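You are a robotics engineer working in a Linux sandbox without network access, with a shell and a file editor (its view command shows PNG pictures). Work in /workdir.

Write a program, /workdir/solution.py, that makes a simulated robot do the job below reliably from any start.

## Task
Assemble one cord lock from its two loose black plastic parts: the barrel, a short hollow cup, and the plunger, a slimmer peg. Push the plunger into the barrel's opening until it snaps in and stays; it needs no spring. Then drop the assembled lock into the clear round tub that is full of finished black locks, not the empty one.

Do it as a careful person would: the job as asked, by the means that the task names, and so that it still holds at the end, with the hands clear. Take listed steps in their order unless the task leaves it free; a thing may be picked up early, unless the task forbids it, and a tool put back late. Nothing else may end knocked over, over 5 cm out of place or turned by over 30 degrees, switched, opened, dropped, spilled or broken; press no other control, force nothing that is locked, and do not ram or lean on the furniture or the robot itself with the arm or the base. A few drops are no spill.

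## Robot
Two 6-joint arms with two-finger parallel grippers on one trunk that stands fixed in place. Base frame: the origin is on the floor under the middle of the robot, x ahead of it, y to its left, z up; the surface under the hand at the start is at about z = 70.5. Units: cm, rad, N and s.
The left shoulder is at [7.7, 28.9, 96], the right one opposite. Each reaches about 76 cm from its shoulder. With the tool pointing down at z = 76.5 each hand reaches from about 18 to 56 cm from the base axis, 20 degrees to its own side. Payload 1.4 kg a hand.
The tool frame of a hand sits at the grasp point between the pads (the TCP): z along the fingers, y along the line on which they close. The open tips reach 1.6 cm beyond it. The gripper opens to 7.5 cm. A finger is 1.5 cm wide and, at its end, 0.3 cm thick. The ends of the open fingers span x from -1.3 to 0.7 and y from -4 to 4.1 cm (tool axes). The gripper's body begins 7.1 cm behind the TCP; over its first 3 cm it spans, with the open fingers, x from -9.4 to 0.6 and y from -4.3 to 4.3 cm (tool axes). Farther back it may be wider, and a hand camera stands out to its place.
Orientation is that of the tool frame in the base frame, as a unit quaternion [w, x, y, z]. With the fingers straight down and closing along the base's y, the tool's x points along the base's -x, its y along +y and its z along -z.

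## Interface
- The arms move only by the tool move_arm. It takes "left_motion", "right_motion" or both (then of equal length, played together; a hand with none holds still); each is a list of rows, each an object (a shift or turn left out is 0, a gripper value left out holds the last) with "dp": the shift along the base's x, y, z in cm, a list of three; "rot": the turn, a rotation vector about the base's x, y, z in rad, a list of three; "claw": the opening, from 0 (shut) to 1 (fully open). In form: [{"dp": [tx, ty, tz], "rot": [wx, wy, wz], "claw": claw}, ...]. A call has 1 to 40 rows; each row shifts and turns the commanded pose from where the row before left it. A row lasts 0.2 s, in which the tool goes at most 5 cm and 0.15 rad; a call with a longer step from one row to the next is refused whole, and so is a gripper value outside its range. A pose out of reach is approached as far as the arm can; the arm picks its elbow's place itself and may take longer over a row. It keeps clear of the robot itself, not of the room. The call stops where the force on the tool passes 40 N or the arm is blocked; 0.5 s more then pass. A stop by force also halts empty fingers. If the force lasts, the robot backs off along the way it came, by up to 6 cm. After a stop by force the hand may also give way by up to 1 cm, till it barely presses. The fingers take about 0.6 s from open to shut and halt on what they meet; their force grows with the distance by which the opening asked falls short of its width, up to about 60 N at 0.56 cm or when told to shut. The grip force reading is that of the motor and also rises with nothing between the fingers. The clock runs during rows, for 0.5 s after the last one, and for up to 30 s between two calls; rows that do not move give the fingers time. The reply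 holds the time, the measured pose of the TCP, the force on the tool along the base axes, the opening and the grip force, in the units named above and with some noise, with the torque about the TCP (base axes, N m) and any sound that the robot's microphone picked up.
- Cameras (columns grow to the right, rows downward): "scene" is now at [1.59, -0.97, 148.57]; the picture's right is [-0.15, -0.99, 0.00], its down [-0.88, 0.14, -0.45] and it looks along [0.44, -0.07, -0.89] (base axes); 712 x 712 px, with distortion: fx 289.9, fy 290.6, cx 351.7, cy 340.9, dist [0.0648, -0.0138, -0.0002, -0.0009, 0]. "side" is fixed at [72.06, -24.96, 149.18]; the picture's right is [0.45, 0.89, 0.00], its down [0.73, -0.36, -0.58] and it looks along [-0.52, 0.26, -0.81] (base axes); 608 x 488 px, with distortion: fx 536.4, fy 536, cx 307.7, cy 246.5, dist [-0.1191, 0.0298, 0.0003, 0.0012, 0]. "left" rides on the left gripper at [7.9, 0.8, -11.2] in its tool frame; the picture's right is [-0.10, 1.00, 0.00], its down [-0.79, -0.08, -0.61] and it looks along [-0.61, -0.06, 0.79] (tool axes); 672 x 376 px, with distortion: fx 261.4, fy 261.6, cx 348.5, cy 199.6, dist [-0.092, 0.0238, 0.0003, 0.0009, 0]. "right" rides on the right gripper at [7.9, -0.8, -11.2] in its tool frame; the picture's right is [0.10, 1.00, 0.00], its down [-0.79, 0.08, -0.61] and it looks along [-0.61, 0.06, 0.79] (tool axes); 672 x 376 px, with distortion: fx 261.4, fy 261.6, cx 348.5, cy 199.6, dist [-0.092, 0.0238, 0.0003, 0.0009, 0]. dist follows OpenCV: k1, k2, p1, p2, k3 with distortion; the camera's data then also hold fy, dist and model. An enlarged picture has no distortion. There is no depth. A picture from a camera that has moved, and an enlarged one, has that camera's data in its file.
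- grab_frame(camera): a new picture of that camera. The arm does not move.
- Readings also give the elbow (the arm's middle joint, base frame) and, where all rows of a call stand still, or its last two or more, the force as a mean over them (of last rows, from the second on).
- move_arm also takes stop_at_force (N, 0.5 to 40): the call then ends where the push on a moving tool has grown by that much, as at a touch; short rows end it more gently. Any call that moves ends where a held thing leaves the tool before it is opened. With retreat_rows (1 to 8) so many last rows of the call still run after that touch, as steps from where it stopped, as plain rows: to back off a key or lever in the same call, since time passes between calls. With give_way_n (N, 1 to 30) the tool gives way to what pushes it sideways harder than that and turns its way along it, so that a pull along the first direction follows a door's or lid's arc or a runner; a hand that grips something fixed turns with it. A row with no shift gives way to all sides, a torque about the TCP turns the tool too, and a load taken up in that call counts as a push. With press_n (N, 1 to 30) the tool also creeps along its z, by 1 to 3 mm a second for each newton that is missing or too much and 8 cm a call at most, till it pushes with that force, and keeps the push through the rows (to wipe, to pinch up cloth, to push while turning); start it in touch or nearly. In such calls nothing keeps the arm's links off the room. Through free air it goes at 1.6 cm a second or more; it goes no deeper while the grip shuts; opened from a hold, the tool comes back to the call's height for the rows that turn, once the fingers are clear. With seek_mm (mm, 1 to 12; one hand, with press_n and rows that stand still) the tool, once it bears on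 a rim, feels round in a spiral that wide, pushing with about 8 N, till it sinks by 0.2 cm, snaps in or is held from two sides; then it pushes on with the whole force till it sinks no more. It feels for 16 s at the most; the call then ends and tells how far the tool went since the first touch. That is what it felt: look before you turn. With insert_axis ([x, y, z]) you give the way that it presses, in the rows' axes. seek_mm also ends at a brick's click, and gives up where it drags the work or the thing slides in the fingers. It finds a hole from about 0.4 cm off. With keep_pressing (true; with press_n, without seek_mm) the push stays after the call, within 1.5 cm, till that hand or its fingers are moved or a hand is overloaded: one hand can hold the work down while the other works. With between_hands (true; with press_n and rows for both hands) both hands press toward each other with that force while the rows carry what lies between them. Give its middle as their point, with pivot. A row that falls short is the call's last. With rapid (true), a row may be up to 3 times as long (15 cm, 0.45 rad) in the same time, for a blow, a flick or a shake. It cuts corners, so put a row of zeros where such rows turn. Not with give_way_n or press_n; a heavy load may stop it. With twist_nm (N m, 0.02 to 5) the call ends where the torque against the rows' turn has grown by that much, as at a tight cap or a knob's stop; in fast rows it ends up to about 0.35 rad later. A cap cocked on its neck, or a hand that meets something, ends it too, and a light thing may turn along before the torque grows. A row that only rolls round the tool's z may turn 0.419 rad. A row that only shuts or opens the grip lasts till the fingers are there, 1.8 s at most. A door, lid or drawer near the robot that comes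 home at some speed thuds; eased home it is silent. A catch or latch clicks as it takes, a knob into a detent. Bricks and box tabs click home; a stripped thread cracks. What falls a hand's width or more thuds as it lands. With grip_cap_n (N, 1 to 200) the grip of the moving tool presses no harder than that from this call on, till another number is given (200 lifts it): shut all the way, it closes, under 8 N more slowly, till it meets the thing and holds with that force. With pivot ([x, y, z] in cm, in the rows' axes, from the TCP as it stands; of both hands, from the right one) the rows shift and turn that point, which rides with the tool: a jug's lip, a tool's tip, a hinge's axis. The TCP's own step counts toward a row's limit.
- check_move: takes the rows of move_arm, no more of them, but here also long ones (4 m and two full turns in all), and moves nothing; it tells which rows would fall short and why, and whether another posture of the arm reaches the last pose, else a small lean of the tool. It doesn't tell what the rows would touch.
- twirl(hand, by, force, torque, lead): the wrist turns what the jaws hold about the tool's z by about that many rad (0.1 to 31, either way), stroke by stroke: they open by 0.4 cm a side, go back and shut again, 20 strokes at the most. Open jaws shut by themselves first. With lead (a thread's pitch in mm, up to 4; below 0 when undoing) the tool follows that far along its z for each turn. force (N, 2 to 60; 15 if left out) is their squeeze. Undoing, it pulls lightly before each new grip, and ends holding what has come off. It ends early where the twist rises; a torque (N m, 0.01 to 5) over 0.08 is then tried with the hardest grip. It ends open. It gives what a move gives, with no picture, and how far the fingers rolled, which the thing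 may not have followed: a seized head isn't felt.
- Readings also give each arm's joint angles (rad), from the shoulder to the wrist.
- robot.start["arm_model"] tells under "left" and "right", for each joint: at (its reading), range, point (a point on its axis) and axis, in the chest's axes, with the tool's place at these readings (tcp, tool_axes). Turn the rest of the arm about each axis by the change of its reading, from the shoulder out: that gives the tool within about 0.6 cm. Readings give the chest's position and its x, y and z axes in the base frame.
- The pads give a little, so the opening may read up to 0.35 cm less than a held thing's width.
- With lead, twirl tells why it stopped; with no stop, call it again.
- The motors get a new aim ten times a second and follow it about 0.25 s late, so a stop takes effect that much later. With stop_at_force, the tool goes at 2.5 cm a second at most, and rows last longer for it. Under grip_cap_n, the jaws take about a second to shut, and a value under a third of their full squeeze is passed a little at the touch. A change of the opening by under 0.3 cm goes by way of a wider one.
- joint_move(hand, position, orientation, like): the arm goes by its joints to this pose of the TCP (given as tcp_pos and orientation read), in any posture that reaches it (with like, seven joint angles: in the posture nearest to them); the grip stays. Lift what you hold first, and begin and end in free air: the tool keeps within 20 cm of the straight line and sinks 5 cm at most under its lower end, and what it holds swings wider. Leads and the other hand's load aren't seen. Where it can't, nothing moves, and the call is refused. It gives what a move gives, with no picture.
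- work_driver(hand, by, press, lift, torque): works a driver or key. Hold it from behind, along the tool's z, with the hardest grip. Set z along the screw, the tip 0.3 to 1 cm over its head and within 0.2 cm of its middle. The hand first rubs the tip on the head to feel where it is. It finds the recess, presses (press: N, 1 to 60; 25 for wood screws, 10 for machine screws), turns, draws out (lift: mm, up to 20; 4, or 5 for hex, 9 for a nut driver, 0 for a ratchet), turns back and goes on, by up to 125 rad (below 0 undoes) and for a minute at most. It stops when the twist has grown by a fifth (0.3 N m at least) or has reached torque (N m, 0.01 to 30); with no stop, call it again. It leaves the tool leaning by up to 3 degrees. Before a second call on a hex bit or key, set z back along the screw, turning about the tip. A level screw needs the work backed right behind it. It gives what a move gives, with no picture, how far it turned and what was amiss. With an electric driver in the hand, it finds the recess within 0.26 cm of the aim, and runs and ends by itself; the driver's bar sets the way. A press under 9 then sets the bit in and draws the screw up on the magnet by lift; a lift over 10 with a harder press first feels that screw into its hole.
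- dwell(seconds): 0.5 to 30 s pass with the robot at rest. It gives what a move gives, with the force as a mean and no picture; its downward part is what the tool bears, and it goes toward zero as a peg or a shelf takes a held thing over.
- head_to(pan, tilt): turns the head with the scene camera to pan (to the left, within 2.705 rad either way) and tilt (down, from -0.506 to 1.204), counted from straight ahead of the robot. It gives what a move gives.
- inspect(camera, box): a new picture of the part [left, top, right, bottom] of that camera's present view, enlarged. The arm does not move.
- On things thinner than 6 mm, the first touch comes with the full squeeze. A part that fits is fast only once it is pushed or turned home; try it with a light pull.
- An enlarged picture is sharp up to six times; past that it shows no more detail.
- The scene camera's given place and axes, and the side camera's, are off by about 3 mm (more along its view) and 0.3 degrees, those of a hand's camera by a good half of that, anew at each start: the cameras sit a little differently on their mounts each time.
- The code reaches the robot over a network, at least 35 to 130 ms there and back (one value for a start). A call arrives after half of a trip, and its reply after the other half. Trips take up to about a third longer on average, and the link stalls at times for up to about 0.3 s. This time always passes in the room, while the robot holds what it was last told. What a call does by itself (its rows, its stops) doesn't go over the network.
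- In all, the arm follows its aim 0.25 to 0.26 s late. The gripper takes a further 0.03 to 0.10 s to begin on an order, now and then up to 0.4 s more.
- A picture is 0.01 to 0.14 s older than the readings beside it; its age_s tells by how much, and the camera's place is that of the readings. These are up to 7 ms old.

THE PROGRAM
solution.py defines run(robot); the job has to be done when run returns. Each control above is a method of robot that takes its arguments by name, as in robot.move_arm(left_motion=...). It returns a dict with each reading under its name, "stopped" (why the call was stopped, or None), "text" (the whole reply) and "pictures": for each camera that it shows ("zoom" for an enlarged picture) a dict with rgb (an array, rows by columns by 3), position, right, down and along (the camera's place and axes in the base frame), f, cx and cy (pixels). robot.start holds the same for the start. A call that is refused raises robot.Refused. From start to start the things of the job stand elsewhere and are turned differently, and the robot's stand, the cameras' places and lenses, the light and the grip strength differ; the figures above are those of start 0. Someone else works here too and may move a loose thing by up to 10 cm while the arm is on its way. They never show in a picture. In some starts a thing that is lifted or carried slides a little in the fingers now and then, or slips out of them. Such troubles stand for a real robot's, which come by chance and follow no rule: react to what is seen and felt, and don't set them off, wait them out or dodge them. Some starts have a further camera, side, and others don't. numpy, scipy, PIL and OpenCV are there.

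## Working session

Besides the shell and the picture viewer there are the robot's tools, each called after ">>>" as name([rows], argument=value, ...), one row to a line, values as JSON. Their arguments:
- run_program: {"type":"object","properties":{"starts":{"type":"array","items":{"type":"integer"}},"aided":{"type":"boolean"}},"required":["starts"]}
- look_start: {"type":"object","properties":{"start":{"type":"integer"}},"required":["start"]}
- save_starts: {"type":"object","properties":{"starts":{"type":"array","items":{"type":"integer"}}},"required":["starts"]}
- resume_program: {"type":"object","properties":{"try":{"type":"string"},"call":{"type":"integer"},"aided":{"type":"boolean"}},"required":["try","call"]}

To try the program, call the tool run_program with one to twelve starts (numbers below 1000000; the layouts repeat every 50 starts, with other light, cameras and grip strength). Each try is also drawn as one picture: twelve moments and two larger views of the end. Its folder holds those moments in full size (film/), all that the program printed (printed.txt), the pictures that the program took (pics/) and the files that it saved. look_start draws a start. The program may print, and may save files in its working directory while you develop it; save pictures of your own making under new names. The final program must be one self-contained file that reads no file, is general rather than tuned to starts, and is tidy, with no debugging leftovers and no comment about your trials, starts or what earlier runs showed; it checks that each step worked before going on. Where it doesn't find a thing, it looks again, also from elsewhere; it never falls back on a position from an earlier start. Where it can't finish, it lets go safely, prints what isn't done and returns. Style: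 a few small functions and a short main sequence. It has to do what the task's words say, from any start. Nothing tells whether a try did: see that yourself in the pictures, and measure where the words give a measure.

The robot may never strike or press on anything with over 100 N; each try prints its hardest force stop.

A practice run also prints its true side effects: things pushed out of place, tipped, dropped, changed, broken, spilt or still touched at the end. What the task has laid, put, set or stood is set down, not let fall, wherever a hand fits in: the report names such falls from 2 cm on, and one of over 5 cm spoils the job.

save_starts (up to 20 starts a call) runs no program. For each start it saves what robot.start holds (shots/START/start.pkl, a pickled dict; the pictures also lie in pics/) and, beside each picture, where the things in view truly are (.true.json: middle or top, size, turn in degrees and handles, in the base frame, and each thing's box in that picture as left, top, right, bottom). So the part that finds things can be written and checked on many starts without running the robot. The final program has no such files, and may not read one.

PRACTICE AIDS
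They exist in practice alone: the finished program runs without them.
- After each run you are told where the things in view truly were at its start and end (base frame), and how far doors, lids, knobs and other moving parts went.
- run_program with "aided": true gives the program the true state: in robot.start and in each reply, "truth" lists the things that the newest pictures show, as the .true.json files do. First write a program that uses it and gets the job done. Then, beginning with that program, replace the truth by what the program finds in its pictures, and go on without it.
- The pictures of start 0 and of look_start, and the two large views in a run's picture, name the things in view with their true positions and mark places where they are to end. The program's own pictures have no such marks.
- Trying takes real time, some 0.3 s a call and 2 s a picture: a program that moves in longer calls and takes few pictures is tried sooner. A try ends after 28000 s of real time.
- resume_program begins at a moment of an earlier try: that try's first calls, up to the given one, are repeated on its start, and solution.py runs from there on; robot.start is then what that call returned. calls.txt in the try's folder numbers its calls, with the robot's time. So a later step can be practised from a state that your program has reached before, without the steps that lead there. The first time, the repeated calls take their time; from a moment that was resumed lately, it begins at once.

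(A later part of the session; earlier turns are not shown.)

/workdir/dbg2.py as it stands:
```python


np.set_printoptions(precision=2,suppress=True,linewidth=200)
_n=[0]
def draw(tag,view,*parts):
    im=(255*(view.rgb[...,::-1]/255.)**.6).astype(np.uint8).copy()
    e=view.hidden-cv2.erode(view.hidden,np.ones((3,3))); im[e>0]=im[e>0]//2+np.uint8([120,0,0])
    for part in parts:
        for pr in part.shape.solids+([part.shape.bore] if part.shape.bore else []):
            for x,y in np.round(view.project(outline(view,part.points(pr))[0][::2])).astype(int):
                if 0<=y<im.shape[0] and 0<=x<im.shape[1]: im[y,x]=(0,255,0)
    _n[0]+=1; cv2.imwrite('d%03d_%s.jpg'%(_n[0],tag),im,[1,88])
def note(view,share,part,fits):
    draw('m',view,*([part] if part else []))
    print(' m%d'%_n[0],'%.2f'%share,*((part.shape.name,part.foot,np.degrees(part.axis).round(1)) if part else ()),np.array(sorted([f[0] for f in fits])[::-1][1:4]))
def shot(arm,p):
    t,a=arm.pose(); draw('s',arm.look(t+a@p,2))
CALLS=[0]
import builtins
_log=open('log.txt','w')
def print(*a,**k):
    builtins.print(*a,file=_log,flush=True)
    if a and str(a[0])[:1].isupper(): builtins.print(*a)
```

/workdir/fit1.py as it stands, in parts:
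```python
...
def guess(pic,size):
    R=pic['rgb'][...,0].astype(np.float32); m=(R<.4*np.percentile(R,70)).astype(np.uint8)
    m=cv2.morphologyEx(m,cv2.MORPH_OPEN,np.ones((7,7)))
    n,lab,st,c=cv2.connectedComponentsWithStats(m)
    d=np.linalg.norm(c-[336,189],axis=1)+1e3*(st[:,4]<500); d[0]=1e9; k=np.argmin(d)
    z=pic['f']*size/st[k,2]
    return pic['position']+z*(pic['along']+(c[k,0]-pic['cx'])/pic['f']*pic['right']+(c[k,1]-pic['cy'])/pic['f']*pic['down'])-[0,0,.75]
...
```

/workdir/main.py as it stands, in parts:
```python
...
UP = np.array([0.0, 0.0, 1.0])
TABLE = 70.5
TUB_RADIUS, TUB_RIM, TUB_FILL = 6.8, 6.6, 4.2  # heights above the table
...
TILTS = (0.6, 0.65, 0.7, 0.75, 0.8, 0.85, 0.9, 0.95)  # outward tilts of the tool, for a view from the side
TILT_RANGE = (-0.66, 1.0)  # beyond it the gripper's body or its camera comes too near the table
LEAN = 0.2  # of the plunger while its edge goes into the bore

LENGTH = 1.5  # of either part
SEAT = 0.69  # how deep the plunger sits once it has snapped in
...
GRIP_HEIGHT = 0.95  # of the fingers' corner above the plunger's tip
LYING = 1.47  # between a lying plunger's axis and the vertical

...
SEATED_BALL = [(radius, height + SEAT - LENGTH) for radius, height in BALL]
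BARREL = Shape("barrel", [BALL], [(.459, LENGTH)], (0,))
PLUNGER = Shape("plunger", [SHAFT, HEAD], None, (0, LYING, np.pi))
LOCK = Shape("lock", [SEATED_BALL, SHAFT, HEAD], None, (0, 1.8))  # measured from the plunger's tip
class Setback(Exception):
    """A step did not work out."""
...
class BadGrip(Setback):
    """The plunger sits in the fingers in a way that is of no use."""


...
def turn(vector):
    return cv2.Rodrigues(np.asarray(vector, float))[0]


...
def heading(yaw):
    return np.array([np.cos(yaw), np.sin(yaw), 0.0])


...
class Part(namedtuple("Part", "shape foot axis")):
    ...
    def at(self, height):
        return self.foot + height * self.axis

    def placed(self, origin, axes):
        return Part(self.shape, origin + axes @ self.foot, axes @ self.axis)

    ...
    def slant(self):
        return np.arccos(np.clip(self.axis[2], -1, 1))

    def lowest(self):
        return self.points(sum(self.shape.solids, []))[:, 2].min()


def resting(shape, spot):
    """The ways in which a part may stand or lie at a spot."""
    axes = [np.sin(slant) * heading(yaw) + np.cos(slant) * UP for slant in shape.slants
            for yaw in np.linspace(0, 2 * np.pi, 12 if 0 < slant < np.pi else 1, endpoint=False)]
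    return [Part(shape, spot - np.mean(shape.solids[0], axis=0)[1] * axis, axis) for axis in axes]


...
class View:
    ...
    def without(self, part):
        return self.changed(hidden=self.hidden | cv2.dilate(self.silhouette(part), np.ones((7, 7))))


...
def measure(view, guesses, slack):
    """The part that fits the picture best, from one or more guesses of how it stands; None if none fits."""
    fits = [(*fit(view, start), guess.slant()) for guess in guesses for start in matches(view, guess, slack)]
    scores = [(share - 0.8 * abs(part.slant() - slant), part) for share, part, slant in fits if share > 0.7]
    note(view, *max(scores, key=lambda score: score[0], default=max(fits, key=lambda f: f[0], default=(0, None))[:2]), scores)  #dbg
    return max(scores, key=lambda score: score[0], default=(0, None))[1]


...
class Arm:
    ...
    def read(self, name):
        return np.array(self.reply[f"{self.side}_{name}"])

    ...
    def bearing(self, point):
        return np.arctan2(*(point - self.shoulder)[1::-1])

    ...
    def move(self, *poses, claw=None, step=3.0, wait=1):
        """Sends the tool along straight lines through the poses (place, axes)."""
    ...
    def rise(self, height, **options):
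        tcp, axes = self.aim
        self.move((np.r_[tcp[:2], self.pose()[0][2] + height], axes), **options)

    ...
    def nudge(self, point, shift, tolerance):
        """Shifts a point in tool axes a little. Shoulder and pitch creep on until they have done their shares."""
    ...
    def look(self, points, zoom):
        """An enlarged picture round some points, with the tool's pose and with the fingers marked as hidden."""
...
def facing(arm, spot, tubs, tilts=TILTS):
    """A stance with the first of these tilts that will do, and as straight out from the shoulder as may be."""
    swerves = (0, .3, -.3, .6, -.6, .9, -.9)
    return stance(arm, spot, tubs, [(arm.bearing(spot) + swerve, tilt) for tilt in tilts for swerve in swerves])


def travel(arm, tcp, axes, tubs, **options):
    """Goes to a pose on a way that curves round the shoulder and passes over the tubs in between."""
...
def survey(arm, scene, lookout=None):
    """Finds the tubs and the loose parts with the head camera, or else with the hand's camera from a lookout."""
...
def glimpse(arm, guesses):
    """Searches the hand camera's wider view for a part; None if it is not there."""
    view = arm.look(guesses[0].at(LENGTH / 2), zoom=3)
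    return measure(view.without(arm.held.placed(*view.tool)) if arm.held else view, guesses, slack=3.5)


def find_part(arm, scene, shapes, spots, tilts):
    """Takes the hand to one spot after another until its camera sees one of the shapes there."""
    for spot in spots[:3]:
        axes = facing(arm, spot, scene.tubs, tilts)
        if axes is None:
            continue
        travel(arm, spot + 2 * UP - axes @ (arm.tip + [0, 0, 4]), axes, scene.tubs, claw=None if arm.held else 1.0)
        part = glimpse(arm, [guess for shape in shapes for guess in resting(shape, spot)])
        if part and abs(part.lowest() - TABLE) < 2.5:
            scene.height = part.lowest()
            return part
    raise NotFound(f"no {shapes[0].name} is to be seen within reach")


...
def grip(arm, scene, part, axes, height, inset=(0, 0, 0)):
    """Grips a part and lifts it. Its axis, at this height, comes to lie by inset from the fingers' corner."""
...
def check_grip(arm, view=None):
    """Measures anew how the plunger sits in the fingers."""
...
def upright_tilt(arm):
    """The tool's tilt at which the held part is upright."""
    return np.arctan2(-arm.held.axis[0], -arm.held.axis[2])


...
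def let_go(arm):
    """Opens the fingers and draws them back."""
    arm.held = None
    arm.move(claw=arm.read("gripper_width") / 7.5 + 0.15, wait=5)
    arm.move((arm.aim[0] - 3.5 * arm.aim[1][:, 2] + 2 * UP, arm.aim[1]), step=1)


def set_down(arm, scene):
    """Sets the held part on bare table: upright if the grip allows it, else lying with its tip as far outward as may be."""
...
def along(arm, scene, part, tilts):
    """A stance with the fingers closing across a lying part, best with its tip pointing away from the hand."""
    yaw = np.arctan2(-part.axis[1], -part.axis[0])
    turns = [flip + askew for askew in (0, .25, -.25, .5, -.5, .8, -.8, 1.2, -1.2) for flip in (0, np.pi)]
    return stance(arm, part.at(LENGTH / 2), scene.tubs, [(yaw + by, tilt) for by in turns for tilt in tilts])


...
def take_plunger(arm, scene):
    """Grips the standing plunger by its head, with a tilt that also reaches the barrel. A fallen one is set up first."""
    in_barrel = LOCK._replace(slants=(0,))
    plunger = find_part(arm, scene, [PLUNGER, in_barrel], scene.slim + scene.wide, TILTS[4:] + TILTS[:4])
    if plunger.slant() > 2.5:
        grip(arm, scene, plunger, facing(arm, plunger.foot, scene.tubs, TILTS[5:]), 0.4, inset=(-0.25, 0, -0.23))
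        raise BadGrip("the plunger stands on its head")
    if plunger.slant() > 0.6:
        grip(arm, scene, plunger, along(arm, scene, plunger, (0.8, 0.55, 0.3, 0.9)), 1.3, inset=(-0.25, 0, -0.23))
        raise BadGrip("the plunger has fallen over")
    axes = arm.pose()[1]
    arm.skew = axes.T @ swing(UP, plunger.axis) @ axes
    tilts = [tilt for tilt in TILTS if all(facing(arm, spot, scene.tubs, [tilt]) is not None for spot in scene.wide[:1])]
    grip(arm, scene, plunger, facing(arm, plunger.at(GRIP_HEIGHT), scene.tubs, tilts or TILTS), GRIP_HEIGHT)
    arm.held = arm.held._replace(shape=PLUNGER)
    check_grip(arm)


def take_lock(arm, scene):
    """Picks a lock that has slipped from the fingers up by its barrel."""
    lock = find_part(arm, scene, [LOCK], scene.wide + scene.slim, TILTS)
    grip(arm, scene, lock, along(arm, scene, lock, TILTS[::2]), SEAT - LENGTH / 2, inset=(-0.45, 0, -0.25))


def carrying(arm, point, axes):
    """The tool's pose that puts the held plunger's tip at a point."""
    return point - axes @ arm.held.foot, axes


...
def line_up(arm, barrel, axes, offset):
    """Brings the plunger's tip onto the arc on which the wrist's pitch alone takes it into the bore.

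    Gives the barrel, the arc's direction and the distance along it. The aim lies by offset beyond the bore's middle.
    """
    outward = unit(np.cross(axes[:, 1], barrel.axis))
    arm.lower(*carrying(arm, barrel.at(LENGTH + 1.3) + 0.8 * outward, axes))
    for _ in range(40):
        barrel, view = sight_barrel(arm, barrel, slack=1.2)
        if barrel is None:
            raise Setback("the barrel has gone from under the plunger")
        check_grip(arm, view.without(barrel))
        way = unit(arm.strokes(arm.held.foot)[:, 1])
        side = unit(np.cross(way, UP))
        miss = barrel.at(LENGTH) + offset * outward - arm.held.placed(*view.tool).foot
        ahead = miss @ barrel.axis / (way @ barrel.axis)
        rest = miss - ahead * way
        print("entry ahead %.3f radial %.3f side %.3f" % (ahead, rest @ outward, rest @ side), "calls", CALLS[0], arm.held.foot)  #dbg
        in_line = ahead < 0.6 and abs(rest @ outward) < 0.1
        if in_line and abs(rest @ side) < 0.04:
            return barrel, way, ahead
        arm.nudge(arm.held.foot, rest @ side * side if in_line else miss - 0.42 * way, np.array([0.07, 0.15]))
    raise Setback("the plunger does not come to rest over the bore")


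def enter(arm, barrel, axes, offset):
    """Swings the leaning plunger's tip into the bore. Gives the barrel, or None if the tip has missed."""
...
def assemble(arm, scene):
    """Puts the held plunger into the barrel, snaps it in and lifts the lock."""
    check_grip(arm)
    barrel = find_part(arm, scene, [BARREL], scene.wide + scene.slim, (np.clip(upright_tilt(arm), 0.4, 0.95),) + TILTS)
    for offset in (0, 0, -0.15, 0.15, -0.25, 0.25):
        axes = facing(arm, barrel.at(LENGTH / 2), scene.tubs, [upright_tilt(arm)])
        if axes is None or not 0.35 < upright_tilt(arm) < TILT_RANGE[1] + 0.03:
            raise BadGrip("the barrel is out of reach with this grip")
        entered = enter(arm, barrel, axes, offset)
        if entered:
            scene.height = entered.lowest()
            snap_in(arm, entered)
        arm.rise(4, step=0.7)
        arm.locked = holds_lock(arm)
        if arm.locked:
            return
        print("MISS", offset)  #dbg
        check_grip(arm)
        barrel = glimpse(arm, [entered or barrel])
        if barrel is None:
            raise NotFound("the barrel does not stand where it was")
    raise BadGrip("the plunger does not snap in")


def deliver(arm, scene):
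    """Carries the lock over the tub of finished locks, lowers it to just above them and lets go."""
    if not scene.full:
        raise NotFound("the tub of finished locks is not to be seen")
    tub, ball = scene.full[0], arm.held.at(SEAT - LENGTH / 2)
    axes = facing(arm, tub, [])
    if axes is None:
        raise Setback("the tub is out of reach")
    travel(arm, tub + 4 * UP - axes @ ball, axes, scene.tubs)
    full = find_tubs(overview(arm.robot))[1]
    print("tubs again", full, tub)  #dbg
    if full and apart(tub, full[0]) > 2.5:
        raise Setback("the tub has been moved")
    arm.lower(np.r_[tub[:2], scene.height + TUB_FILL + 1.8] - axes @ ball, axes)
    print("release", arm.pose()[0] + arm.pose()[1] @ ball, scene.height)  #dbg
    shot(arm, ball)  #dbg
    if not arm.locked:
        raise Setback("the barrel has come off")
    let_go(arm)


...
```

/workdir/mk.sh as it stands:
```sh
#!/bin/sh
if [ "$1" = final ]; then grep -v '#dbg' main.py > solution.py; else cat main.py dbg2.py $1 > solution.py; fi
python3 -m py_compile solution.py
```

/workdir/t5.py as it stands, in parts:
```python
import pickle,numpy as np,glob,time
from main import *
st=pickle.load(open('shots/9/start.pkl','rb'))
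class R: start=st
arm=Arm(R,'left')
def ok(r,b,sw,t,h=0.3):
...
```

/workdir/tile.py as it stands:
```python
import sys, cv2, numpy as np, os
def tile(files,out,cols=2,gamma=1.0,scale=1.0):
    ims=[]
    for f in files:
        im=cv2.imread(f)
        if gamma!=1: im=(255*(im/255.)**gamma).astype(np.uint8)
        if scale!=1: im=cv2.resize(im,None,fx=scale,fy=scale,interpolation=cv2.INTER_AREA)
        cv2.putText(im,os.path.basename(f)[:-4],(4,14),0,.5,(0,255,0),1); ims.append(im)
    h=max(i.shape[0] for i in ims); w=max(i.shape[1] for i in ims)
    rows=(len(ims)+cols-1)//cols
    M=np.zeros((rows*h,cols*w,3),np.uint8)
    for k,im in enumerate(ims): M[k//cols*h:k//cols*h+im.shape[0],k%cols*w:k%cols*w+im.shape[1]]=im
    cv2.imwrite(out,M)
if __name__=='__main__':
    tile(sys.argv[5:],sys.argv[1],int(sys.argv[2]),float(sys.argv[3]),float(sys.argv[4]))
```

>>> resume_program(try="029_start136", call=104, aided=true)

```text
start 136: the program ran to its end; ended at 122 s after 28 calls; force stops 0; side effects: none; picture: runs/046_start136/film.png
truly, at the start (base frame, cm): lock barrel middle [44.3, 20.6, 71.2], turned -40.0 degrees; tub of cord locks middle [43.2, -5.5, 73.8], turned -81.0 degrees; bag of springs middle [40.4, -35.2, 71.7]; empty clear tub middle [61.2, -10.5, 73.8], turned -90.0 degrees; lock plunger middle [59.5, 5.0, 71.2], turned -90.0 degrees; kitchen scale tare button middle [61.9, -34.0, 72.4], slid to -0.0 (shut 0.0, open 0.2)
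truly, at the end (base frame, cm): lock barrel middle [43.2, -5.7, 75.3], turned -81.0 degrees; tub of cord locks middle [43.2, -5.5, 73.8], turned -81.0 degrees; lock plunger middle [43.8, -5.5, 75.9], turned -115.0 degrees; empty clear tub middle [61.2, -10.5, 73.8], turned -90.0 degrees; lock spring coils middle [55.4, 11.3, 70.7], slid to 0.0 (shut 0.0, open 0.7); lock spring middle [55.1, 11.7, 70.7], turned 43.0 degrees; lock spring coils middle [56.9, 11.2, 70.7], slid to 0.0 (shut 0.0, open 0.7); lock spring middle [56.1, 12.1, 70.7], turned -160.0 degrees; lock spring middle [57.1, 11.7, 70.7], turned -16.0 degrees; lock spring coils middle [55.9, 12.6, 70.7], slid to 0.0 (shut 0.0, open 0.7); lock spring middle [57.7, 12.0, 70.7], turned -171.0 degrees; lock spring coils middle [57.6, 12.5, 70.7], slid to 0.0 (shut 0.0, open 0.7); lock spring coils middle [57.6, 13.4, 70.7], slid to 0.0 (shut 0.0, open 0.7); lock spring middle [58.1, 13.5, 70.7], turned -72.0 degrees; bag of springs middle [40.4, -35.2, 71.7]; kitchen scale tare button middle [61.9, -34.0, 72.4], slid to -0.0 (shut 0.0, open 0.2)
truly, parts that move: kitchen scale tare button slides from 0 (shut) to 2 (open) mm: -0 at the start, -0 to -0 on the way, -0 at the end; lock spring coils slides from 0 (shut) to 7 (open) mm: 0 at the start, 0 to 0 on the way, 0 at the end; tally count key slides from 0 (shut) to 2 (open) mm: -0 at the start, -0 to -0 on the way, -0 at the end; tally reset key slides from 0 (shut) to 2 (open) mm: -0 at the start, -0 to -0 on the way, -0 at the end
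T [42.6, -6.0, 76.3, 0, 0.4] ([42.6, -5.9, 76.0], 23) ([43.2, -5.7, 75.3], 46)
```

```bash
cd /workdir && cp main.py main_v4.py && python3 - <<'EOF'
s=open('main.py').read()
def rep(a,b):
    global s
    assert s.count(a)==1,(s.count(a),a)
    s=s.replace(a,b)
rep("LEAN = 0.2  # of the plunger while its edge goes into the bore\n","LEAN = 0.3  # of the plunger while its edge goes into the bore\nROLL = 1.2  # of the tool over the tub, so that the lock lands on its round side\n")
rep("LYING = 1.47  # between a lying plunger's axis and the vertical","LYING = 1.47  # between a lying part's axis and the vertical")
rep('[(.459, LENGTH)], (0,))','[(.459, LENGTH)], (0, LYING))')
rep("""        in_line = ahead < 0.6 and abs(rest @ outward) < 0.1
""","""        in_line = ahead < 0.7 and abs(rest @ outward) < 0.1
""")
rep("""        arm.nudge(arm.held.foot, rest @ side * side if in_line else miss - 0.42 * way, np.array([0.07, 0.15]))
""","""        shift = rest @ side * side if in_line else miss - max(0.5, 0.4 * ahead) * way
        arm.nudge(arm.held.foot, shift, np.array([0.07, 0.15]))
""")
rep("""    view = arm.look(guesses[0].at(LENGTH / 2), zoom=3)
""","""    view = arm.look(guesses[0].at(LENGTH / 2), zoom=3)
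    guesses = [guess for guess in guesses if not guess.shape.bore or guess.axis @ (view.eye - guess.foot) > 0]
""")
rep('''def carrying(arm, point, axes):''','''def take_barrel(arm, scene):
    """Picks a fallen barrel up, in place of the plunger, so that it can be stood on its foot."""
    set_down(arm, scene)
    survey(arm, scene)
    barrel = find_part(arm, scene, [BARREL], scene.wide + scene.slim, TILTS)
    grip(arm, scene, barrel, along(arm, scene, barrel, (0.8, 0.55, 0.3, 0.9)), LENGTH / 2, inset=BY_THE_BALL)


def carrying(arm, point, axes):''')
rep("SEAT - LENGTH / 2, inset=(-0.45, 0, -0.25))","SEAT - LENGTH / 2, inset=BY_THE_BALL)")
s=s.replace("inset=(-0.25, 0, -0.23))","inset=BY_THE_END)")
rep("LYING = 1.47 ","BY_THE_END, BY_THE_BALL = (-0.25, 0, -0.23), (-0.45, 0, -0.25)  # where a fallen part is held, from that corner\nLYING = 1.47 ")
rep("""    for offset in (0, 0, -0.15, 0.15, -0.25, 0.25):
""","""    if barrel.slant() > 0.6:
        take_barrel(arm, scene)
        raise BadGrip("the barrel has fallen over")
    for offset in (0, 0, -0.15, 0.15, -0.25, 0.25):
""")
rep('''    """The plunger sits in the fingers in a way that is of no use."""''','''    """What the fingers hold has to be set down and gripped anew."""''')
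rep("""    tub, ball = scene.full[0], arm.held.at(SEAT - LENGTH / 2)
    axes = facing(arm, tub, [])
    if axes is None:
        raise Setback("the tub is out of reach")
    travel(arm, tub + 4 * UP - axes @ ball, axes, scene.tubs)
""","""    tub, ball = scene.full[0], arm.held.at(SEAT - LENGTH / 2)
    spot = tub - 2 * heading(arm.bearing(tub))
    axes = facing(arm, spot, [], (0.4, 0.5) + TILTS)
    if axes is None:
        raise Setback("the tub is out of reach")
    axes = axes @ turn([0, 0, ROLL])
    travel(arm, spot + 4 * UP - axes @ ball, axes, scene.tubs)
""")
rep("np.r_[tub[:2], scene.height + TUB_FILL + 1.8]","np.r_[spot[:2], scene.height + TUB_FILL + 2.2]")
rep("""    arm.move(claw=arm.read("gripper_width") / 7.5 + 0.15, wait=5)
    arm.move((arm.aim[0] - 3.5 * arm.aim[1][:, 2] + 2 * UP, arm.aim[1]), step=1)
""","""    arm.move(claw=arm.read("gripper_width") / 7.5 + 0.25, wait=5)
    arm.move((arm.aim[0] - 3.5 * arm.aim[1][:, 2] + 2 * UP, arm.aim[1]), step=1)
    arm.move(claw=1.0, wait=4)
""")
rep('''    """Opens the fingers and draws them back."""''','''    """Opens the fingers a little, draws them back, and then opens them all the way."""''')
open('main.py','w').write(s)
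EOF
cat > e_x.py <<'EOF'
def truth(arm):
    r=arm.robot.inspect(camera='left',box=[200,60,500,230])
    d={t['name']:t for t in r.get('truth',[])}
    b,p=d.get('lock barrel'),d.get('lock plunger')
    if not b or not p: return list(d)
    return 'dz %.1f dr %.1f tilt %s'%(p['centre'][2]-b['centre'][2],np.hypot(p['centre'][0]-b['centre'][0],p['centre'][1]-b['centre'][1]),b.get('tilt'))
_assemble=assemble
def assemble(arm, scene):
    check_grip(arm)
    barrel = find_part(arm, scene, [BARREL], scene.wide + scene.slim, (np.clip(upright_tilt(arm), 0.4, 0.95),) + TILTS)
    for offset in (0.15, -0.15, 0.25, -0.25):
        axes = facing(arm, barrel.at(LENGTH / 2), scene.tubs, [upright_tilt(arm)])
        try:
            entered = enter(arm, barrel, axes, offset)
            print("result",offset,entered is not None,truth(arm))
            arm.rise(4, step=0.7)
            check_grip(arm)
            barrel = glimpse(arm, [entered or barrel])
        except Setback as e:
            print('result',offset,e); break
        if barrel is None: break
    globals()['assemble']=_assemble
    raise Setback('experiment over')
EOF
./mk.sh e_x.py
```

```text
(no output)
```

>>> run_program(starts=[138,20,29,31,133,136], aided=true)

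```text
start 138: the program ran to its end; ended at 142 s after 152 calls; force stops 0; side effects: none; picture: runs/047_start138/film.png
truly, at the start (base frame, cm): lock barrel middle [56.5, 7.3, 71.2], turned 7.0 degrees; tub of cord locks middle [41.7, -24.4, 73.8], turned -75.0 degrees; bag of springs middle [40.4, -45.2, 71.7]; empty clear tub middle [61.2, -20.5, 73.8], turned -90.0 degrees
truly, at the end (base frame, cm): lock barrel middle [41.1, -22.7, 75.6], turned -81.0 degrees; tub of cord locks middle [41.7, -24.4, 73.8], turned -75.0 degrees; bag of springs middle [40.4, -45.2, 71.7]; lock plunger middle [40.8, -22.8, 76.3], turned -162.0 degrees; tally count key middle [45.6, -67.7, 72.6], slid to -0.0 (shut 0.0, open 0.2); tally counter middle [47.0, -68.5, 71.5], turned -90.0 degrees
truly, parts that move: tally count key slides from 0 (shut) to 2 (open) mm: -0 at the start, -0 to -0 on the way, -0 at the end; tally reset key slides from 0 (shut) to 2 (open) mm: -0 at the start, -0 to -0 on the way, -0 at the end; kitchen scale tare button slides from 0 (shut) to 2 (open) mm: -0 at the start, -0 to -0 on the way, -0 at the end; lock spring coils slides from 0 (shut) to 7 (open) mm: 0 at the start, 0 to 0 on the way, 0 at the end
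Trying again: experiment over.
Done: the lock is in the tub of finished locks.

start 20: the program ran to its end; ended at 181 s after 218 calls; force stops 0; side effects: none; picture: runs/047_start20/film.png
truly, at the start (base frame, cm): lock barrel middle [60.2, 8.4, 71.2], turned 85.0 degrees; tub of cord locks middle [39.1, -9.5, 73.8], turned 145.0 degrees; bag of springs middle [40.4, -40.2, 71.7]; empty clear tub middle [61.2, -15.5, 73.8], turned -90.0 degrees; lock plunger middle [59.5, 0.0, 71.2], turned -90.0 degrees
truly, at the end (base frame, cm): lock barrel middle [35.5, -7.5, 74.4], turned 115.0 degrees; tub of cord locks middle [39.1, -9.5, 73.8], turned 145.0 degrees; bag of springs middle [40.4, -40.2, 71.7]; tally count key middle [45.6, -62.7, 72.6], slid to -0.0 (shut 0.0, open 0.2); tally counter middle [47.0, -63.5, 71.5], turned -90.0 degrees
truly, parts that move: tally count key slides from 0 (shut) to 2 (open) mm: -0 at the start, -0 to -0 on the way, -0 at the end; tally reset key slides from 0 (shut) to 2 (open) mm: -0 at the start, -0 to -0 on the way, -0 at the end; kitchen scale tare button slides from 0 (shut) to 2 (open) mm: -0 at the start, -0 to -0 on the way, -0 at the end; lock spring coils slides from 0 (shut) to 7 (open) mm: 0 at the start, 0 to 0 on the way, 0 at the end
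Trying again: experiment over.
Done: the lock is in the tub of finished locks.

start 29: the program ran to its end; ended at 187 s after 221 calls; force stops 0; side effects: none; picture: runs/047_start29/film.png
truly, at the start (base frame, cm): lock barrel middle [44.0, 4.3, 71.2], turned -108.0 degrees; tub of cord locks middle [38.8, -17.1, 73.8], turned -161.0 degrees; bag of springs middle [35.4, -40.2, 71.7]; empty clear tub middle [56.2, -15.5, 73.8], turned -90.0 degrees; lock plunger middle [54.5, 0.0, 71.2], turned -90.0 degrees; kitchen scale tare button middle [56.9, -39.0, 72.4], slid to -0.0 (shut 0.0, open 0.2)
truly, at the end (base frame, cm): lock barrel middle [38.4, -12.4, 74.5], turned 150.0 degrees; tub of cord locks middle [38.8, -17.1, 73.8], turned -161.0 degrees; bag of springs middle [35.4, -40.2, 71.7]; tally count key middle [40.6, -62.7, 72.6], slid to -0.0 (shut 0.0, open 0.2); tally counter middle [42.0, -63.5, 71.5], turned -90.0 degrees; kitchen scale tare button middle [56.9, -39.0, 72.4], slid to -0.0 (shut 0.0, open 0.2)
truly, parts that move: kitchen scale tare button slides from 0 (shut) to 2 (open) mm: -0 at the start, -0 to -0 on the way, -0 at the end; tally count key slides from 0 (shut) to 2 (open) mm: -0 at the start, -0 to -0 on the way, -0 at the end; tally reset key slides from 0 (shut) to 2 (open) mm: -0 at the start, -0 to -0 on the way, -0 at the end; lock spring coils slides from 0 (shut) to 7 (open) mm: 0 at the start, 0 to 0 on the way, 0 at the end
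Trying again: experiment over.
Done: the lock is in the tub of finished locks.

start 31: the program ran to its end; ended at 193 s after 229 calls; force stops 0; side effects: none; picture: runs/047_start31/film.png
truly, at the start (base frame, cm): lock barrel middle [48.1, 4.9, 71.2], turned -115.0 degrees; tub of cord locks middle [36.1, -14.9, 73.8], turned 152.0 degrees; bag of springs middle [40.4, -40.2, 71.7]; empty clear tub middle [61.2, -15.5, 73.8], turned -90.0 degrees; lock plunger middle [59.5, 0.0, 71.2], turned -90.0 degrees
truly, at the end (base frame, cm): lock barrel middle [32.3, -13.4, 74.5], turned 44.0 degrees; tub of cord locks middle [36.1, -14.9, 73.8], turned 152.0 degrees; bag of springs middle [40.4, -40.2, 71.7]; tally count key middle [45.6, -62.7, 72.6], slid to -0.0 (shut 0.0, open 0.2); tally counter middle [47.0, -63.5, 71.5], turned -90.0 degrees; lock plunger middle [31.5, -13.4, 74.2], turned -50.0 degrees
truly, parts that move: tally count key slides from 0 (shut) to 2 (open) mm: -0 at the start, -0 to -0 on the way, -0 at the end; tally reset key slides from 0 (shut) to 2 (open) mm: -0 at the start, -0 to -0 on the way, -0 at the end; kitchen scale tare button slides from 0 (shut) to 2 (open) mm: -0 at the start, -0 to -0 on the way, -0 at the end; lock spring coils slides from 0 (shut) to 7 (open) mm: 0 at the start, 0 to 0 on the way, 0 at the end
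Trying again: experiment over.
Done: the lock is in the tub of finished locks.

start 133: the program ran to its end; ended at 156 s after 172 calls; force stops 0; side effects: none; picture: runs/047_start133/film.png
truly, at the start (base frame, cm): lock barrel middle [50.9, 8.6, 71.2], turned -80.0 degrees; tub of cord locks middle [41.5, -10.1, 73.8], turned -173.0 degrees; bag of springs middle [40.4, -40.2, 71.7]; empty clear tub middle [61.2, -15.5, 73.8], turned -90.0 degrees; lock plunger middle [59.5, 0.0, 71.2], turned -90.0 degrees
truly, at the end (base frame, cm): lock barrel middle [37.8, -11.2, 74.2], turned 57.0 degrees; tub of cord locks middle [41.5, -10.1, 73.8], turned -173.0 degrees; bag of springs middle [40.4, -40.2, 71.7]; tally count key middle [45.6, -62.7, 72.6], slid to -0.0 (shut 0.0, open 0.2); tally counter middle [47.0, -63.5, 71.5], turned -90.0 degrees
truly, parts that move: tally count key slides from 0 (shut) to 2 (open) mm: -0 at the start, -0 to -0 on the way, -0 at the end; tally reset key slides from 0 (shut) to 2 (open) mm: -0 at the start, -0 to -0 on the way, -0 at the end; kitchen scale tare button slides from 0 (shut) to 2 (open) mm: -0 at the start, -0 to -0 on the way, -0 at the end; lock spring coils slides from 0 (shut) to 7 (open) mm: 0 at the start, 0 to 0 on the way, 0 at the end
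Trying again: experiment over.
Done: the lock is in the tub of finished locks.

start 136: the program ran to its end; ended at 942 s after 903 calls; force stops 0; side effects: none; picture: runs/047_start136/film.png
truly, at the start (base frame, cm): lock barrel middle [44.3, 20.6, 71.2], turned -40.0 degrees; tub of cord locks middle [43.2, -5.5, 73.8], turned -81.0 degrees; bag of springs middle [40.4, -35.2, 71.7]; empty clear tub middle [61.2, -10.5, 73.8], turned -90.0 degrees; lock plunger middle [59.5, 5.0, 71.2], turned -90.0 degrees; kitchen scale tare button middle [61.9, -34.0, 72.4], slid to -0.0 (shut 0.0, open 0.2)
truly, at the end (base frame, cm): lock barrel middle [42.0, 21.2, 71.3], turned -54.0 degrees; tub of cord locks middle [43.2, -5.5, 73.8], turned -81.0 degrees; bag of springs middle [40.4, -35.2, 71.7]; tally count key middle [45.6, -57.7, 72.6], slid to -0.0 (shut 0.0, open 0.2); tally counter middle [47.0, -58.5, 71.5], turned -90.0 degrees; lock plunger middle [49.5, 33.8, 71.2], turned -73.0 degrees
truly, parts that move: kitchen scale tare button slides from 0 (shut) to 2 (open) mm: -0 at the start, -0 to -0 on the way, -0 at the end; tally count key slides from 0 (shut) to 2 (open) mm: -0 at the start, -0 to -0 on the way, -0 at the end; tally reset key slides from 0 (shut) to 2 (open) mm: -0 at the start, -0 to -0 on the way, -0 at the end; lock spring coils slides from 0 (shut) to 7 (open) mm: 0 at the start, 0 to 0 on the way, 0 at the end
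Trying again: experiment over.
Set down [ 0.65  2.12 -0.82] 0.6456789771394704 [39.15 30.   71.5 ] [ 0.59  0.01 -0.81]
Trying again: the part has gone from under the fingers.
Set down [ 0.63  2.1  -0.84] 0.6315504466821094 [48.15 34.2  71.5 ] [ 0.58  0.02 -0.82]
Trying again: the part has gone from under the fingers.
Trying again: the part has gone from under the fingers.
Set down [ 0.63  2.1  -0.84] 0.6329759009976597 [39.75 30.9  71.5 ] [ 0.58  0.02 -0.82]
Trying again: the part has gone from under the fingers.
Set down [ 0.64  2.11 -0.83] 0.6431856095454984 [48.45 33.9  71.5 ] [ 0.58  0.02 -0.81]
Trying again: the part has gone from under the fingers.
Trying again: the part has gone from under the fingers.
Set down [ 0.62  2.09 -0.85] 0.619394216251469 [40.5  31.05 71.5 ] [ 0.57  0.02 -0.82]
Trying again: the part has gone from under the fingers.
Set down [ 0.63  2.1  -0.84] 0.6347087292670599 [48.75 34.65 71.5 ] [ 0.56  0.13 -0.82]
Trying again: the part has gone from under the fingers.
Set down [ 0.64  2.11 -0.83] 0.6351743525758309 [40.5  31.05 71.5 ] [ 0.58  0.02 -0.82]
Trying again: the part has gone from under the fingers.
Set down [ 0.64  2.11 -0.83] 0.6423722783023686 [48.75 34.5  71.5 ] [ 0.58  0.02 -0.81]
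Trying again: the part has gone from under the fingers.
Set down [ 0.64  2.11 -0.83] 0.6352953715262144 [40.5  31.05 71.5 ] [ 0.58  0.02 -0.81]
Trying again: the part has gone from under the fingers.
Trying again: the part has gone from under the fingers.
Set down [ 0.64  2.11 -0.83] 0.6437466065338144 [48.75 34.35 71.5 ] [ 0.58  0.02 -0.81]
Trying again: the part has gone from under the fingers.
Not done: no lock is assembled or in the tub.
```

```bash
cd /workdir && for d in runs/047_*; do echo "$(basename $d) "; grep -E "^entry|^depth|^result|^lean|^release" $d/log.txt | awk '/^lean/{l=$2} /^entry/{e=$3" "$5" "$7; n++} /^depth/{s=s" | "$2" "$4" a"$10} /^result|^release/{printf "   %s l%.2f n%d %s %s\n",substr($0,1,45),l,n,e,s; s="";n=0}'; done
```

```text
047_start133 
   result 0.15 True dz 0.9 dr 0.2 tilt 16 l0.30 n2 0.461 0.004 -0.013  | 0.671 -0.207 a15.4
   result -0.15 True dz 0.9 dr 0.2 tilt 13 l0.30 n2 0.330 -0.031 -0.038  | 0.666 -0.183 a12.3
   result 0.25 True dz 0.9 dr 0.3 tilt 15 l0.30 n2 0.657 -0.017 -0.007  | 0.675 -0.185 a14.0
   result -0.25 True dz 0.9 dr 0.2 tilt 12 l0.30 n4 0.226 -0.040 0.004  | 0.648 -0.157 a12.0
   release [40.05 -9.04 76.22] 69.13709717863104 l0.30 n4 0.543 -0.007 -0.000  | 0.692 -0.323 a14.6 | 0.740 -0.032 a1.5 | 0.699 -0.010 a0.1
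047_start136 
   result 0.15 True dz 1.0 dr 0.2 tilt 11 l0.30 n7 0.143 -0.033 0.024  | 0.579 -0.175 a16.4
   result -0.15 True dz 0.9 dr 0.2 tilt 7 l0.30 n7 0.383 -0.047 -0.039  | 0.614 -0.176 a10.3
   result 0.25 True dz 1.0 dr 0.2 tilt 12 l0.30 n3 0.345 -0.010 0.006  | 0.640 -0.156 a12.9
   result -0.25 False dz 0.8 dr 1.8 tilt 61 l0.30 n2 0.542 -0.007 -0.000  | 0.235 -0.534 a12.4
047_start138 
   result 0.15 True dz 1.0 dr 0.3 tilt 11 l0.27 n5 0.270 -0.049 0.024  | 0.620 -0.251 a12.0
   result -0.15 True dz 0.9 dr 0.2 tilt 12 l0.27 n2 0.692 -0.009 0.037  | 0.647 -0.236 a11.7
   result 0.25 True dz 0.9 dr 0.2 tilt 13 l0.27 n2 0.648 -0.037 0.006  | 0.650 -0.224 a11.8
   result -0.25 True dz 0.9 dr 0.1 tilt 6 l0.27 n2 0.424 -0.047 -0.010  | 0.611 -0.316 a10.1
   release [ 41.11 -22.45  77.32] 70.30509144026 l0.27 n2 0.526 -0.013 0.006  | 0.666 -0.373 a11.2 | 0.710 -0.096 a0.3 | 0.712 -0.146 a0.3
047_start20 
   result 0.15 True dz 0.9 dr 0.2 tilt 13 l0.30 n7 0.402 0.018 -0.040  | 0.682 -0.319 a10.8
   result -0.15 True dz 1.0 dr 0.3 tilt 14 l0.30 n10 0.450 0.009 -0.026  | 0.691 -0.396 a13.1
   result 0.25 True dz 1.0 dr 0.2 tilt 12 l0.30 n3 0.250 0.088 -0.006  | 0.401 -0.268 a13.1 | 0.579 -0.293 a12.2
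   result -0.25 True dz 0.9 dr 0.2 tilt 13 l0.30 n2 0.426 0.067 0.009  | 0.706 -0.418 a12.6
   release [37.86 -8.41 76.87] 70.49033520410384 l0.30 n3 0.387 0.037 -0.028  | 0.707 -0.462 a11.9 | 0.642 -0.282 a0.3 | 0.697 -0.016 a0.4
047_start29 
   result 0.15 True dz 0.9 dr 0.3 tilt 17 l0.30 n9 0.443 0.065 0.036  | 0.659 -0.418 a12.2
   result -0.15 True dz 1.0 dr 0.1 tilt 6 l0.30 n5 0.445 0.049 0.034  | 0.611 -0.313 a12.6
   result 0.25 True dz 1.0 dr 0.2 tilt 8 l0.30 n5 0.432 0.044 0.021  | 0.622 -0.355 a12.4
   result -0.25 True dz 0.9 dr 0.1 tilt 7 l0.30 n7 0.501 0.022 -0.024  | 0.635 -0.318 a11.4
   release [ 37.07 -15.59  78.06] 71.33884197888 l0.30 n3 0.383 -0.026 0.015  | 0.693 -0.415 a10.6 | 0.628 -0.351 a1.0 | 0.698 -0.124 a0.0
047_start31 
   result 0.15 True dz 1.1 dr 0.2 tilt 10 l0.30 n3 0.592 0.020 -0.025  | 0.261 -0.286 a14.6 | 0.566 -0.440 a13.8
   result -0.15 True dz 0.9 dr 0.3 tilt 14 l0.30 n2 0.584 0.009 -0.014  | 0.694 -0.418 a12.8
   result 0.25 True dz 0.9 dr 0.3 tilt 16 l0.30 n3 0.608 -0.001 -0.027  | 0.701 -0.436 a14.3
   result -0.25 True dz 1.0 dr 0.1 tilt 11 l0.30 n10 0.541 -0.086 0.025  | 0.376 -0.363 a11.4 | 0.629 -0.229 a10.3
   release [ 34.93 -13.9   76.48] 69.55251580221 l0.30 n5 0.416 -0.077 0.011  | 0.611 -0.215 a12.9 | 0.736 -0.106 a1.7 | 0.703 -0.073 a0.1
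```

```bash
cd /workdir && R=runs/047_start136; grep -n -A26 "experiment over" $R/log.txt | cut -c1-170; grep -n -B8 -m2 "gone from under the fingers" $R/log.txt | tail -10| cut -c1-170
```

```text
120:Trying again: experiment over.
121-spot [41.25 21.45 71.25] core -1.56 flank -1.05 around -0.08
122- m63 0.00 []
123- m64 1.00 plunger [39.4  29.97 74.94] [ 2.  -0.8 57.3] []
124- held [1.01 0.01 2.33] [-0.6  -0.01 -0.8 ] width 0.91
125- m65 0.85 barrel [42.06 21.05 70.46] [-49.2  28.9   5.4] [0.8  0.8  0.79]
126-Set down [ 0.65  2.12 -0.82] 0.6456789771394704 [39.15 30.   71.5 ] [ 0.59  0.01 -0.81]
127-touch [77.42 77.39 77.18 76.77 76.62 76.45 76.09 75.93 75.62 75.36 75.14 74.95 74.62 74.37 74.02 73.7  73.52 73.25 72.99 72.76 72.47 72.26 71.96 71.95 71.94 71.92 71.
128-spot [41.25 21.45 71.25] core -1.56 flank -1.05 around -0.08
129-spot [39.   29.85 71.25] core -1.33 flank -0.62 around -0.04
130- m67 0.87 barrel [42.47 21.45 70.29] [-57.    0.1   5.9] [0.82 0.8  0.79]
131- m68 0.69 barrel [43.   21.51 70.  ] [-57.2   0.3   4. ] []
132-Trying again: the part has gone from under the fingers.
133-spot [41.25 21.45 71.25] core -1.56 flank -1.05 around -0.08
134-spot [39.   29.85 71.25] core -1.33 flank -0.62 around -0.04
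135- m69 0.69 plunger [40.7  21.01 70.56] [29.  49.1  5.5] []
136- m70 0.98 plunger [39.63 29.98 69.04] [ 0.8 -1.4 57.3] []
137- m71 0.97 plunger [39.43 30.04 69.43] [ 2.2 -1.6 57.2] []
138- m72 0.90 plunger [39.41 29.99 69.53] [ 2.  -1.3 57.2] []
139-grip miss [-0.32  0.07 -1.27] calls 130
140- m73 0.94 plunger [39.44 29.94 69.47] [ 2.1 -1.4 57.2] []
141-grip miss [ 0.1  -0.   -0.05] calls 135
142- m74 0.99 plunger [38.98 29.92 72.67] [ 4.  -1.8 57.1] []
143- held [1.19 0.01 2.4 ] [-0.58 -0.01 -0.81] width 0.91
144- m75 0.99 plunger [38.97 29.92 72.67] [ 4.4 -1.7 57.1] []
145- held [1.2  0.01 2.39] [-0.59 -0.01 -0.81] width 0.91
146- m76 0.87 barrel [42.43 21.44 70.33] [-57.1   0.1   5. ] [0.81 0.8  0.78]
--
146- m76 0.87 barrel [42.43 21.44 70.33] [-57.1   0.1   5. ] [0.81 0.8  0.78]
147-Set down [ 0.63  2.1  -0.84] 0.6315504466821094 [48.15 34.2  71.5 ] [ 0.58  0.02 -0.82]
148-touch [77.7  77.65 77.34 77.08 76.81 76.66 76.32 76.08 75.88 75.67 75.42 75.18 74.91 74.64 74.38 74.07 73.88 73.55 73.28 73.16 72.89 72.53 72.23 72.2  72.17 72.16 72.
149-spot [41.25 21.45 71.25] core -1.56 flank -1.05 around -0.08
150-spot [48.3  34.05 71.25] core -1.49 flank -0.80 around -0.07
151- m78 0.90 barrel [42.5  21.43 70.23] [-56.9   1.1   6.3] [0.82 0.79 0.78]
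152- m79 0.72 barrel [43.13 21.51 69.96] [-57.1   0.5   4.8] []
153- m80 0.61 barrel [43.13 21.55 70.08] [-57.1  -0.1   4.5] []
154:Trying again: the part has gone from under the fingers.
```

```bash
cd /workdir && R=runs/047_start136; python3 tile.py v/a.png 2 1 1 $R/d065_m.jpg $R/d067_m.jpg $R/d068_m.jpg $R/d080_m.jpg; grep -B1 -A0 -n "gone from under" $R/log.txt | grep " m" | cut -c1-100
```

```text
131- m68 0.69 barrel [43.   21.51 70.  ] [-57.2   0.3   4. ] []
153- m80 0.61 barrel [43.13 21.55 70.08] [-57.1  -0.1   4.5] []
158- m82 0.33 plunger [40.96 20.04 70.6 ] [29.5 48.8  5.5] []
179- m93 0.70 barrel [43.07 21.59 69.98] [-57.   -1.6   5.2] []
201- m105 0.65 barrel [43.13 21.48 70.03] [-57.    1.6   5.5] []
206- m107 0.42 plunger [41.6  22.38 70.78] [-29.3 -48.8   7. ] []
228- m119 0.65 barrel [43.13 21.55 70.04] [-57.1   0.3   4.7] []
258- m135 0.64 barrel [43.08 21.34 70.  ] [-56.9   0.5   6.3] []
282- m148 0.62 barrel [43.12 21.51 70.03] [-57.1   0.7   4.6] []
306- m161 0.64 barrel [43.12 21.57 70.02] [-57.   -1.2   5.2] []
332- m175 0.66 barrel [43.14 21.47 70.04] [-57.1   1.8   3.9] []
337- m177 0.41 plunger [42.19 22.15 70.61] [-30.1 -48.3   6.3] []
361- m190 0.64 barrel [43.09 21.52 70.01] [-56.9   1.7   6.7] []
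```

View /workdir/v/a.png

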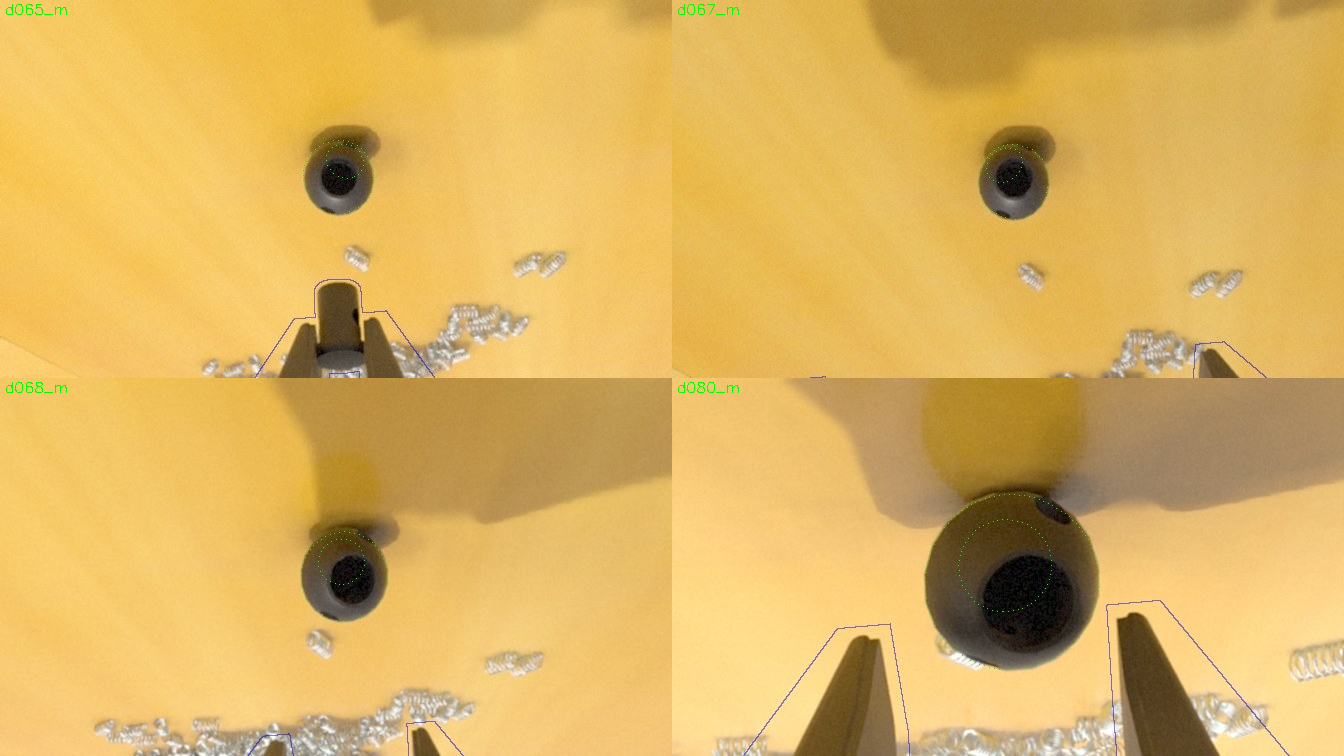

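```bash
cd /workdir && grep -n -B3 -A3 "Trying" runs/029_start132/log.txt | cut -c1-150; cat off.py | head -30; python3 - <<'EOF'
s=open('main.py').read()
def rep(a,b):
    global s
    assert s.count(a)==1,(s.count(a),a)
    s=s.replace(a,b)
rep('[(.459, LENGTH)], (0, LYING))','[(.459, LENGTH)], (0, 1.07, 1.4, 1.75))')
rep('''def find_part(arm, scene, shapes, spots, tilts):
    """Takes the hand to one spot after another until its camera sees one of the shapes there."""''','''def find_part(arm, scene, shapes, spots, tilts):
    """Takes the hand to one spot after another until what its camera sees there is most like one of these shapes."""''')
rep('''        part = glimpse(arm, [guess for shape in shapes for guess in resting(shape, spot)])
        if part and abs(part.lowest() - TABLE) < 2.5:''','''        part = glimpse(arm, [guess for shape in (BARREL, PLUNGER, LOCK) for guess in resting(shape, spot)])
        if part and part.shape in shapes and abs(part.lowest() - TABLE) < 2.5:''')
rep('''    in_barrel = LOCK._replace(slants=(0,))
    plunger = find_part(arm, scene, [PLUNGER, in_barrel], scene.slim + scene.wide, TILTS[4:] + TILTS[:4])
''','''    plunger = find_part(arm, scene, [PLUNGER, LOCK], scene.slim + scene.wide, TILTS[4:] + TILTS[:4])
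''')
rep('''    return measure(view.without(arm.held.placed(*view.tool)) if arm.held else view, guesses, slack=3.5)
''','''    keep(view.without(arm.held.placed(*view.tool)) if arm.held else view, guesses)  #dbg
    return measure(view.without(arm.held.placed(*view.tool)) if arm.held else view, guesses, slack=3.5)
''')
rep("for offset in (0, 0, -0.15, 0.15, -0.25, 0.25):","for offset in (0.06, 0.06, -0.1, 0.2, -0.2, 0.3):")
open('main.py','w').write(s)
open('dbg2.py','a').write('''
import pickle
def keep(view,guesses):
    if len(guesses)>1: pickle.dump((view.__dict__,guesses[0].at(.75)),open('k%03d.pkl'%(_n[0]+1),'wb'))
''')
EOF
R=runs/029_start132; ls $R/d0[01]*
```

```text
17- held [ 1.4  -0.02  2.49] [-0.49  0.   -0.87] width 0.91
18- m9 0.70 barrel [53.66  3.92 71.46] [ 0.2  0.  57.3] []
19- m10 0.00 []
20:Trying again: no barrel is to be seen within reach.
21-spot [52.5   4.95 71.25] core -1.53 flank -1.46 around -0.09
22-spot [40.95 29.85 71.25] core -1.50 flank -1.29 around -1.08
23- m11 0.00 []
import json,glob,cv2,numpy as np
from main import *
import main
main.note=lambda *a:None
np.set_printoptions(precision=3,suppress=True,linewidth=200)
def load(f):
    d=json.load(open(f[:-4]+'.json')); d['rgb']=cv2.imread(f)[...,::-1].copy(); return View(d)
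def big(view,parts,box=None,k=4,g=.6):
    im=(255*(view.rgb[...,::-1]/255.)**g).astype(np.uint8)
    c=view.project(parts[0].at(.75)).astype(int); r=box or 110
    x0,y0=max(c[0]-r,0),max(c[1]-r,0)
    im=cv2.resize(im[y0:y0+2*r,x0:x0+2*r],None,fx=k,fy=k,interpolation=cv2.INTER_CUBIC)
    for part in parts:
        for pr in part.shape.solids+([part.shape.bore] if part.shape.bore else []):
            for x,y in (view.project(outline(view,part.points(pr))[0][::2])-[x0,y0]+.5)*k-.5:
                cv2.circle(im,(int(round(x)),int(round(y))),1,(0,255,0),-1)
    out=np.zeros((2*r*k,2*r*k,3),np.uint8); out[:im.shape[0],:im.shape[1]]=im
    return out
runs/029_start132/d001_m.jpg
runs/029_start132/d002_m.jpg
runs/029_start132/d003_m.jpg
runs/029_start132/d004_m.jpg
runs/029_start132/d005_m.jpg
runs/029_start132/d006_m.jpg
runs/029_start132/d007_m.jpg
runs/029_start132/d008_m.jpg
runs/029_start132/d009_m.jpg
runs/029_start132/d010_m.jpg
runs/029_start132/d011_m.jpg
runs/029_start132/d012_m.jpg
runs/029_start132/d013_m.jpg
runs/029_start132/d014_m.jpg
runs/029_start132/d015_m.jpg
runs/029_start132/d016_m.jpg
runs/029_start132/d017_m.jpg
runs/029_start132/d018_m.jpg
runs/029_start132/d019_m.jpg
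```

```bash
cd /workdir && R=runs/029_start132; python3 - <<'EOF'
import cv2,numpy as np
ims=[cv2.resize(cv2.imread('runs/029_start132/d%03d_m.jpg'%k)[90:300,230:440],None,fx=3,fy=3,interpolation=cv2.INTER_CUBIC) for k in (9,13)]
cv2.imwrite('v/a.png',np.hstack(ims))
EOF
sed -n 23,27p $R/log.txt | cut -c1-120; for d in runs/028_* runs/029_* runs/047_*; do grep -m1 " barrel \[" $d/log.txt | awk '{printf "%s ",$2}'; done
```

```text
 m11 0.00 []
 m12 1.00 plunger [40.   28.24 74.07] [-4.1  0.1 57.2] []
 held [ 1.42 -0.01  2.45] [-0.49  0.   -0.87] width 0.91
 m13 0.98 barrel [53.47  3.62 71.41] [-0.6  1.5 57.3] []
lean 0.2
0.97 1.00 0.94 0.93 0.96 1.00 1.00 1.00 0.92 1.00 0.99 1.00 0.98 0.94 0.70 0.96 0.98 0.98 0.98 0.97 0.98 0.93 0.97 0.89 0.96 0.96 0.99 0.98 0.93 0.97 
```

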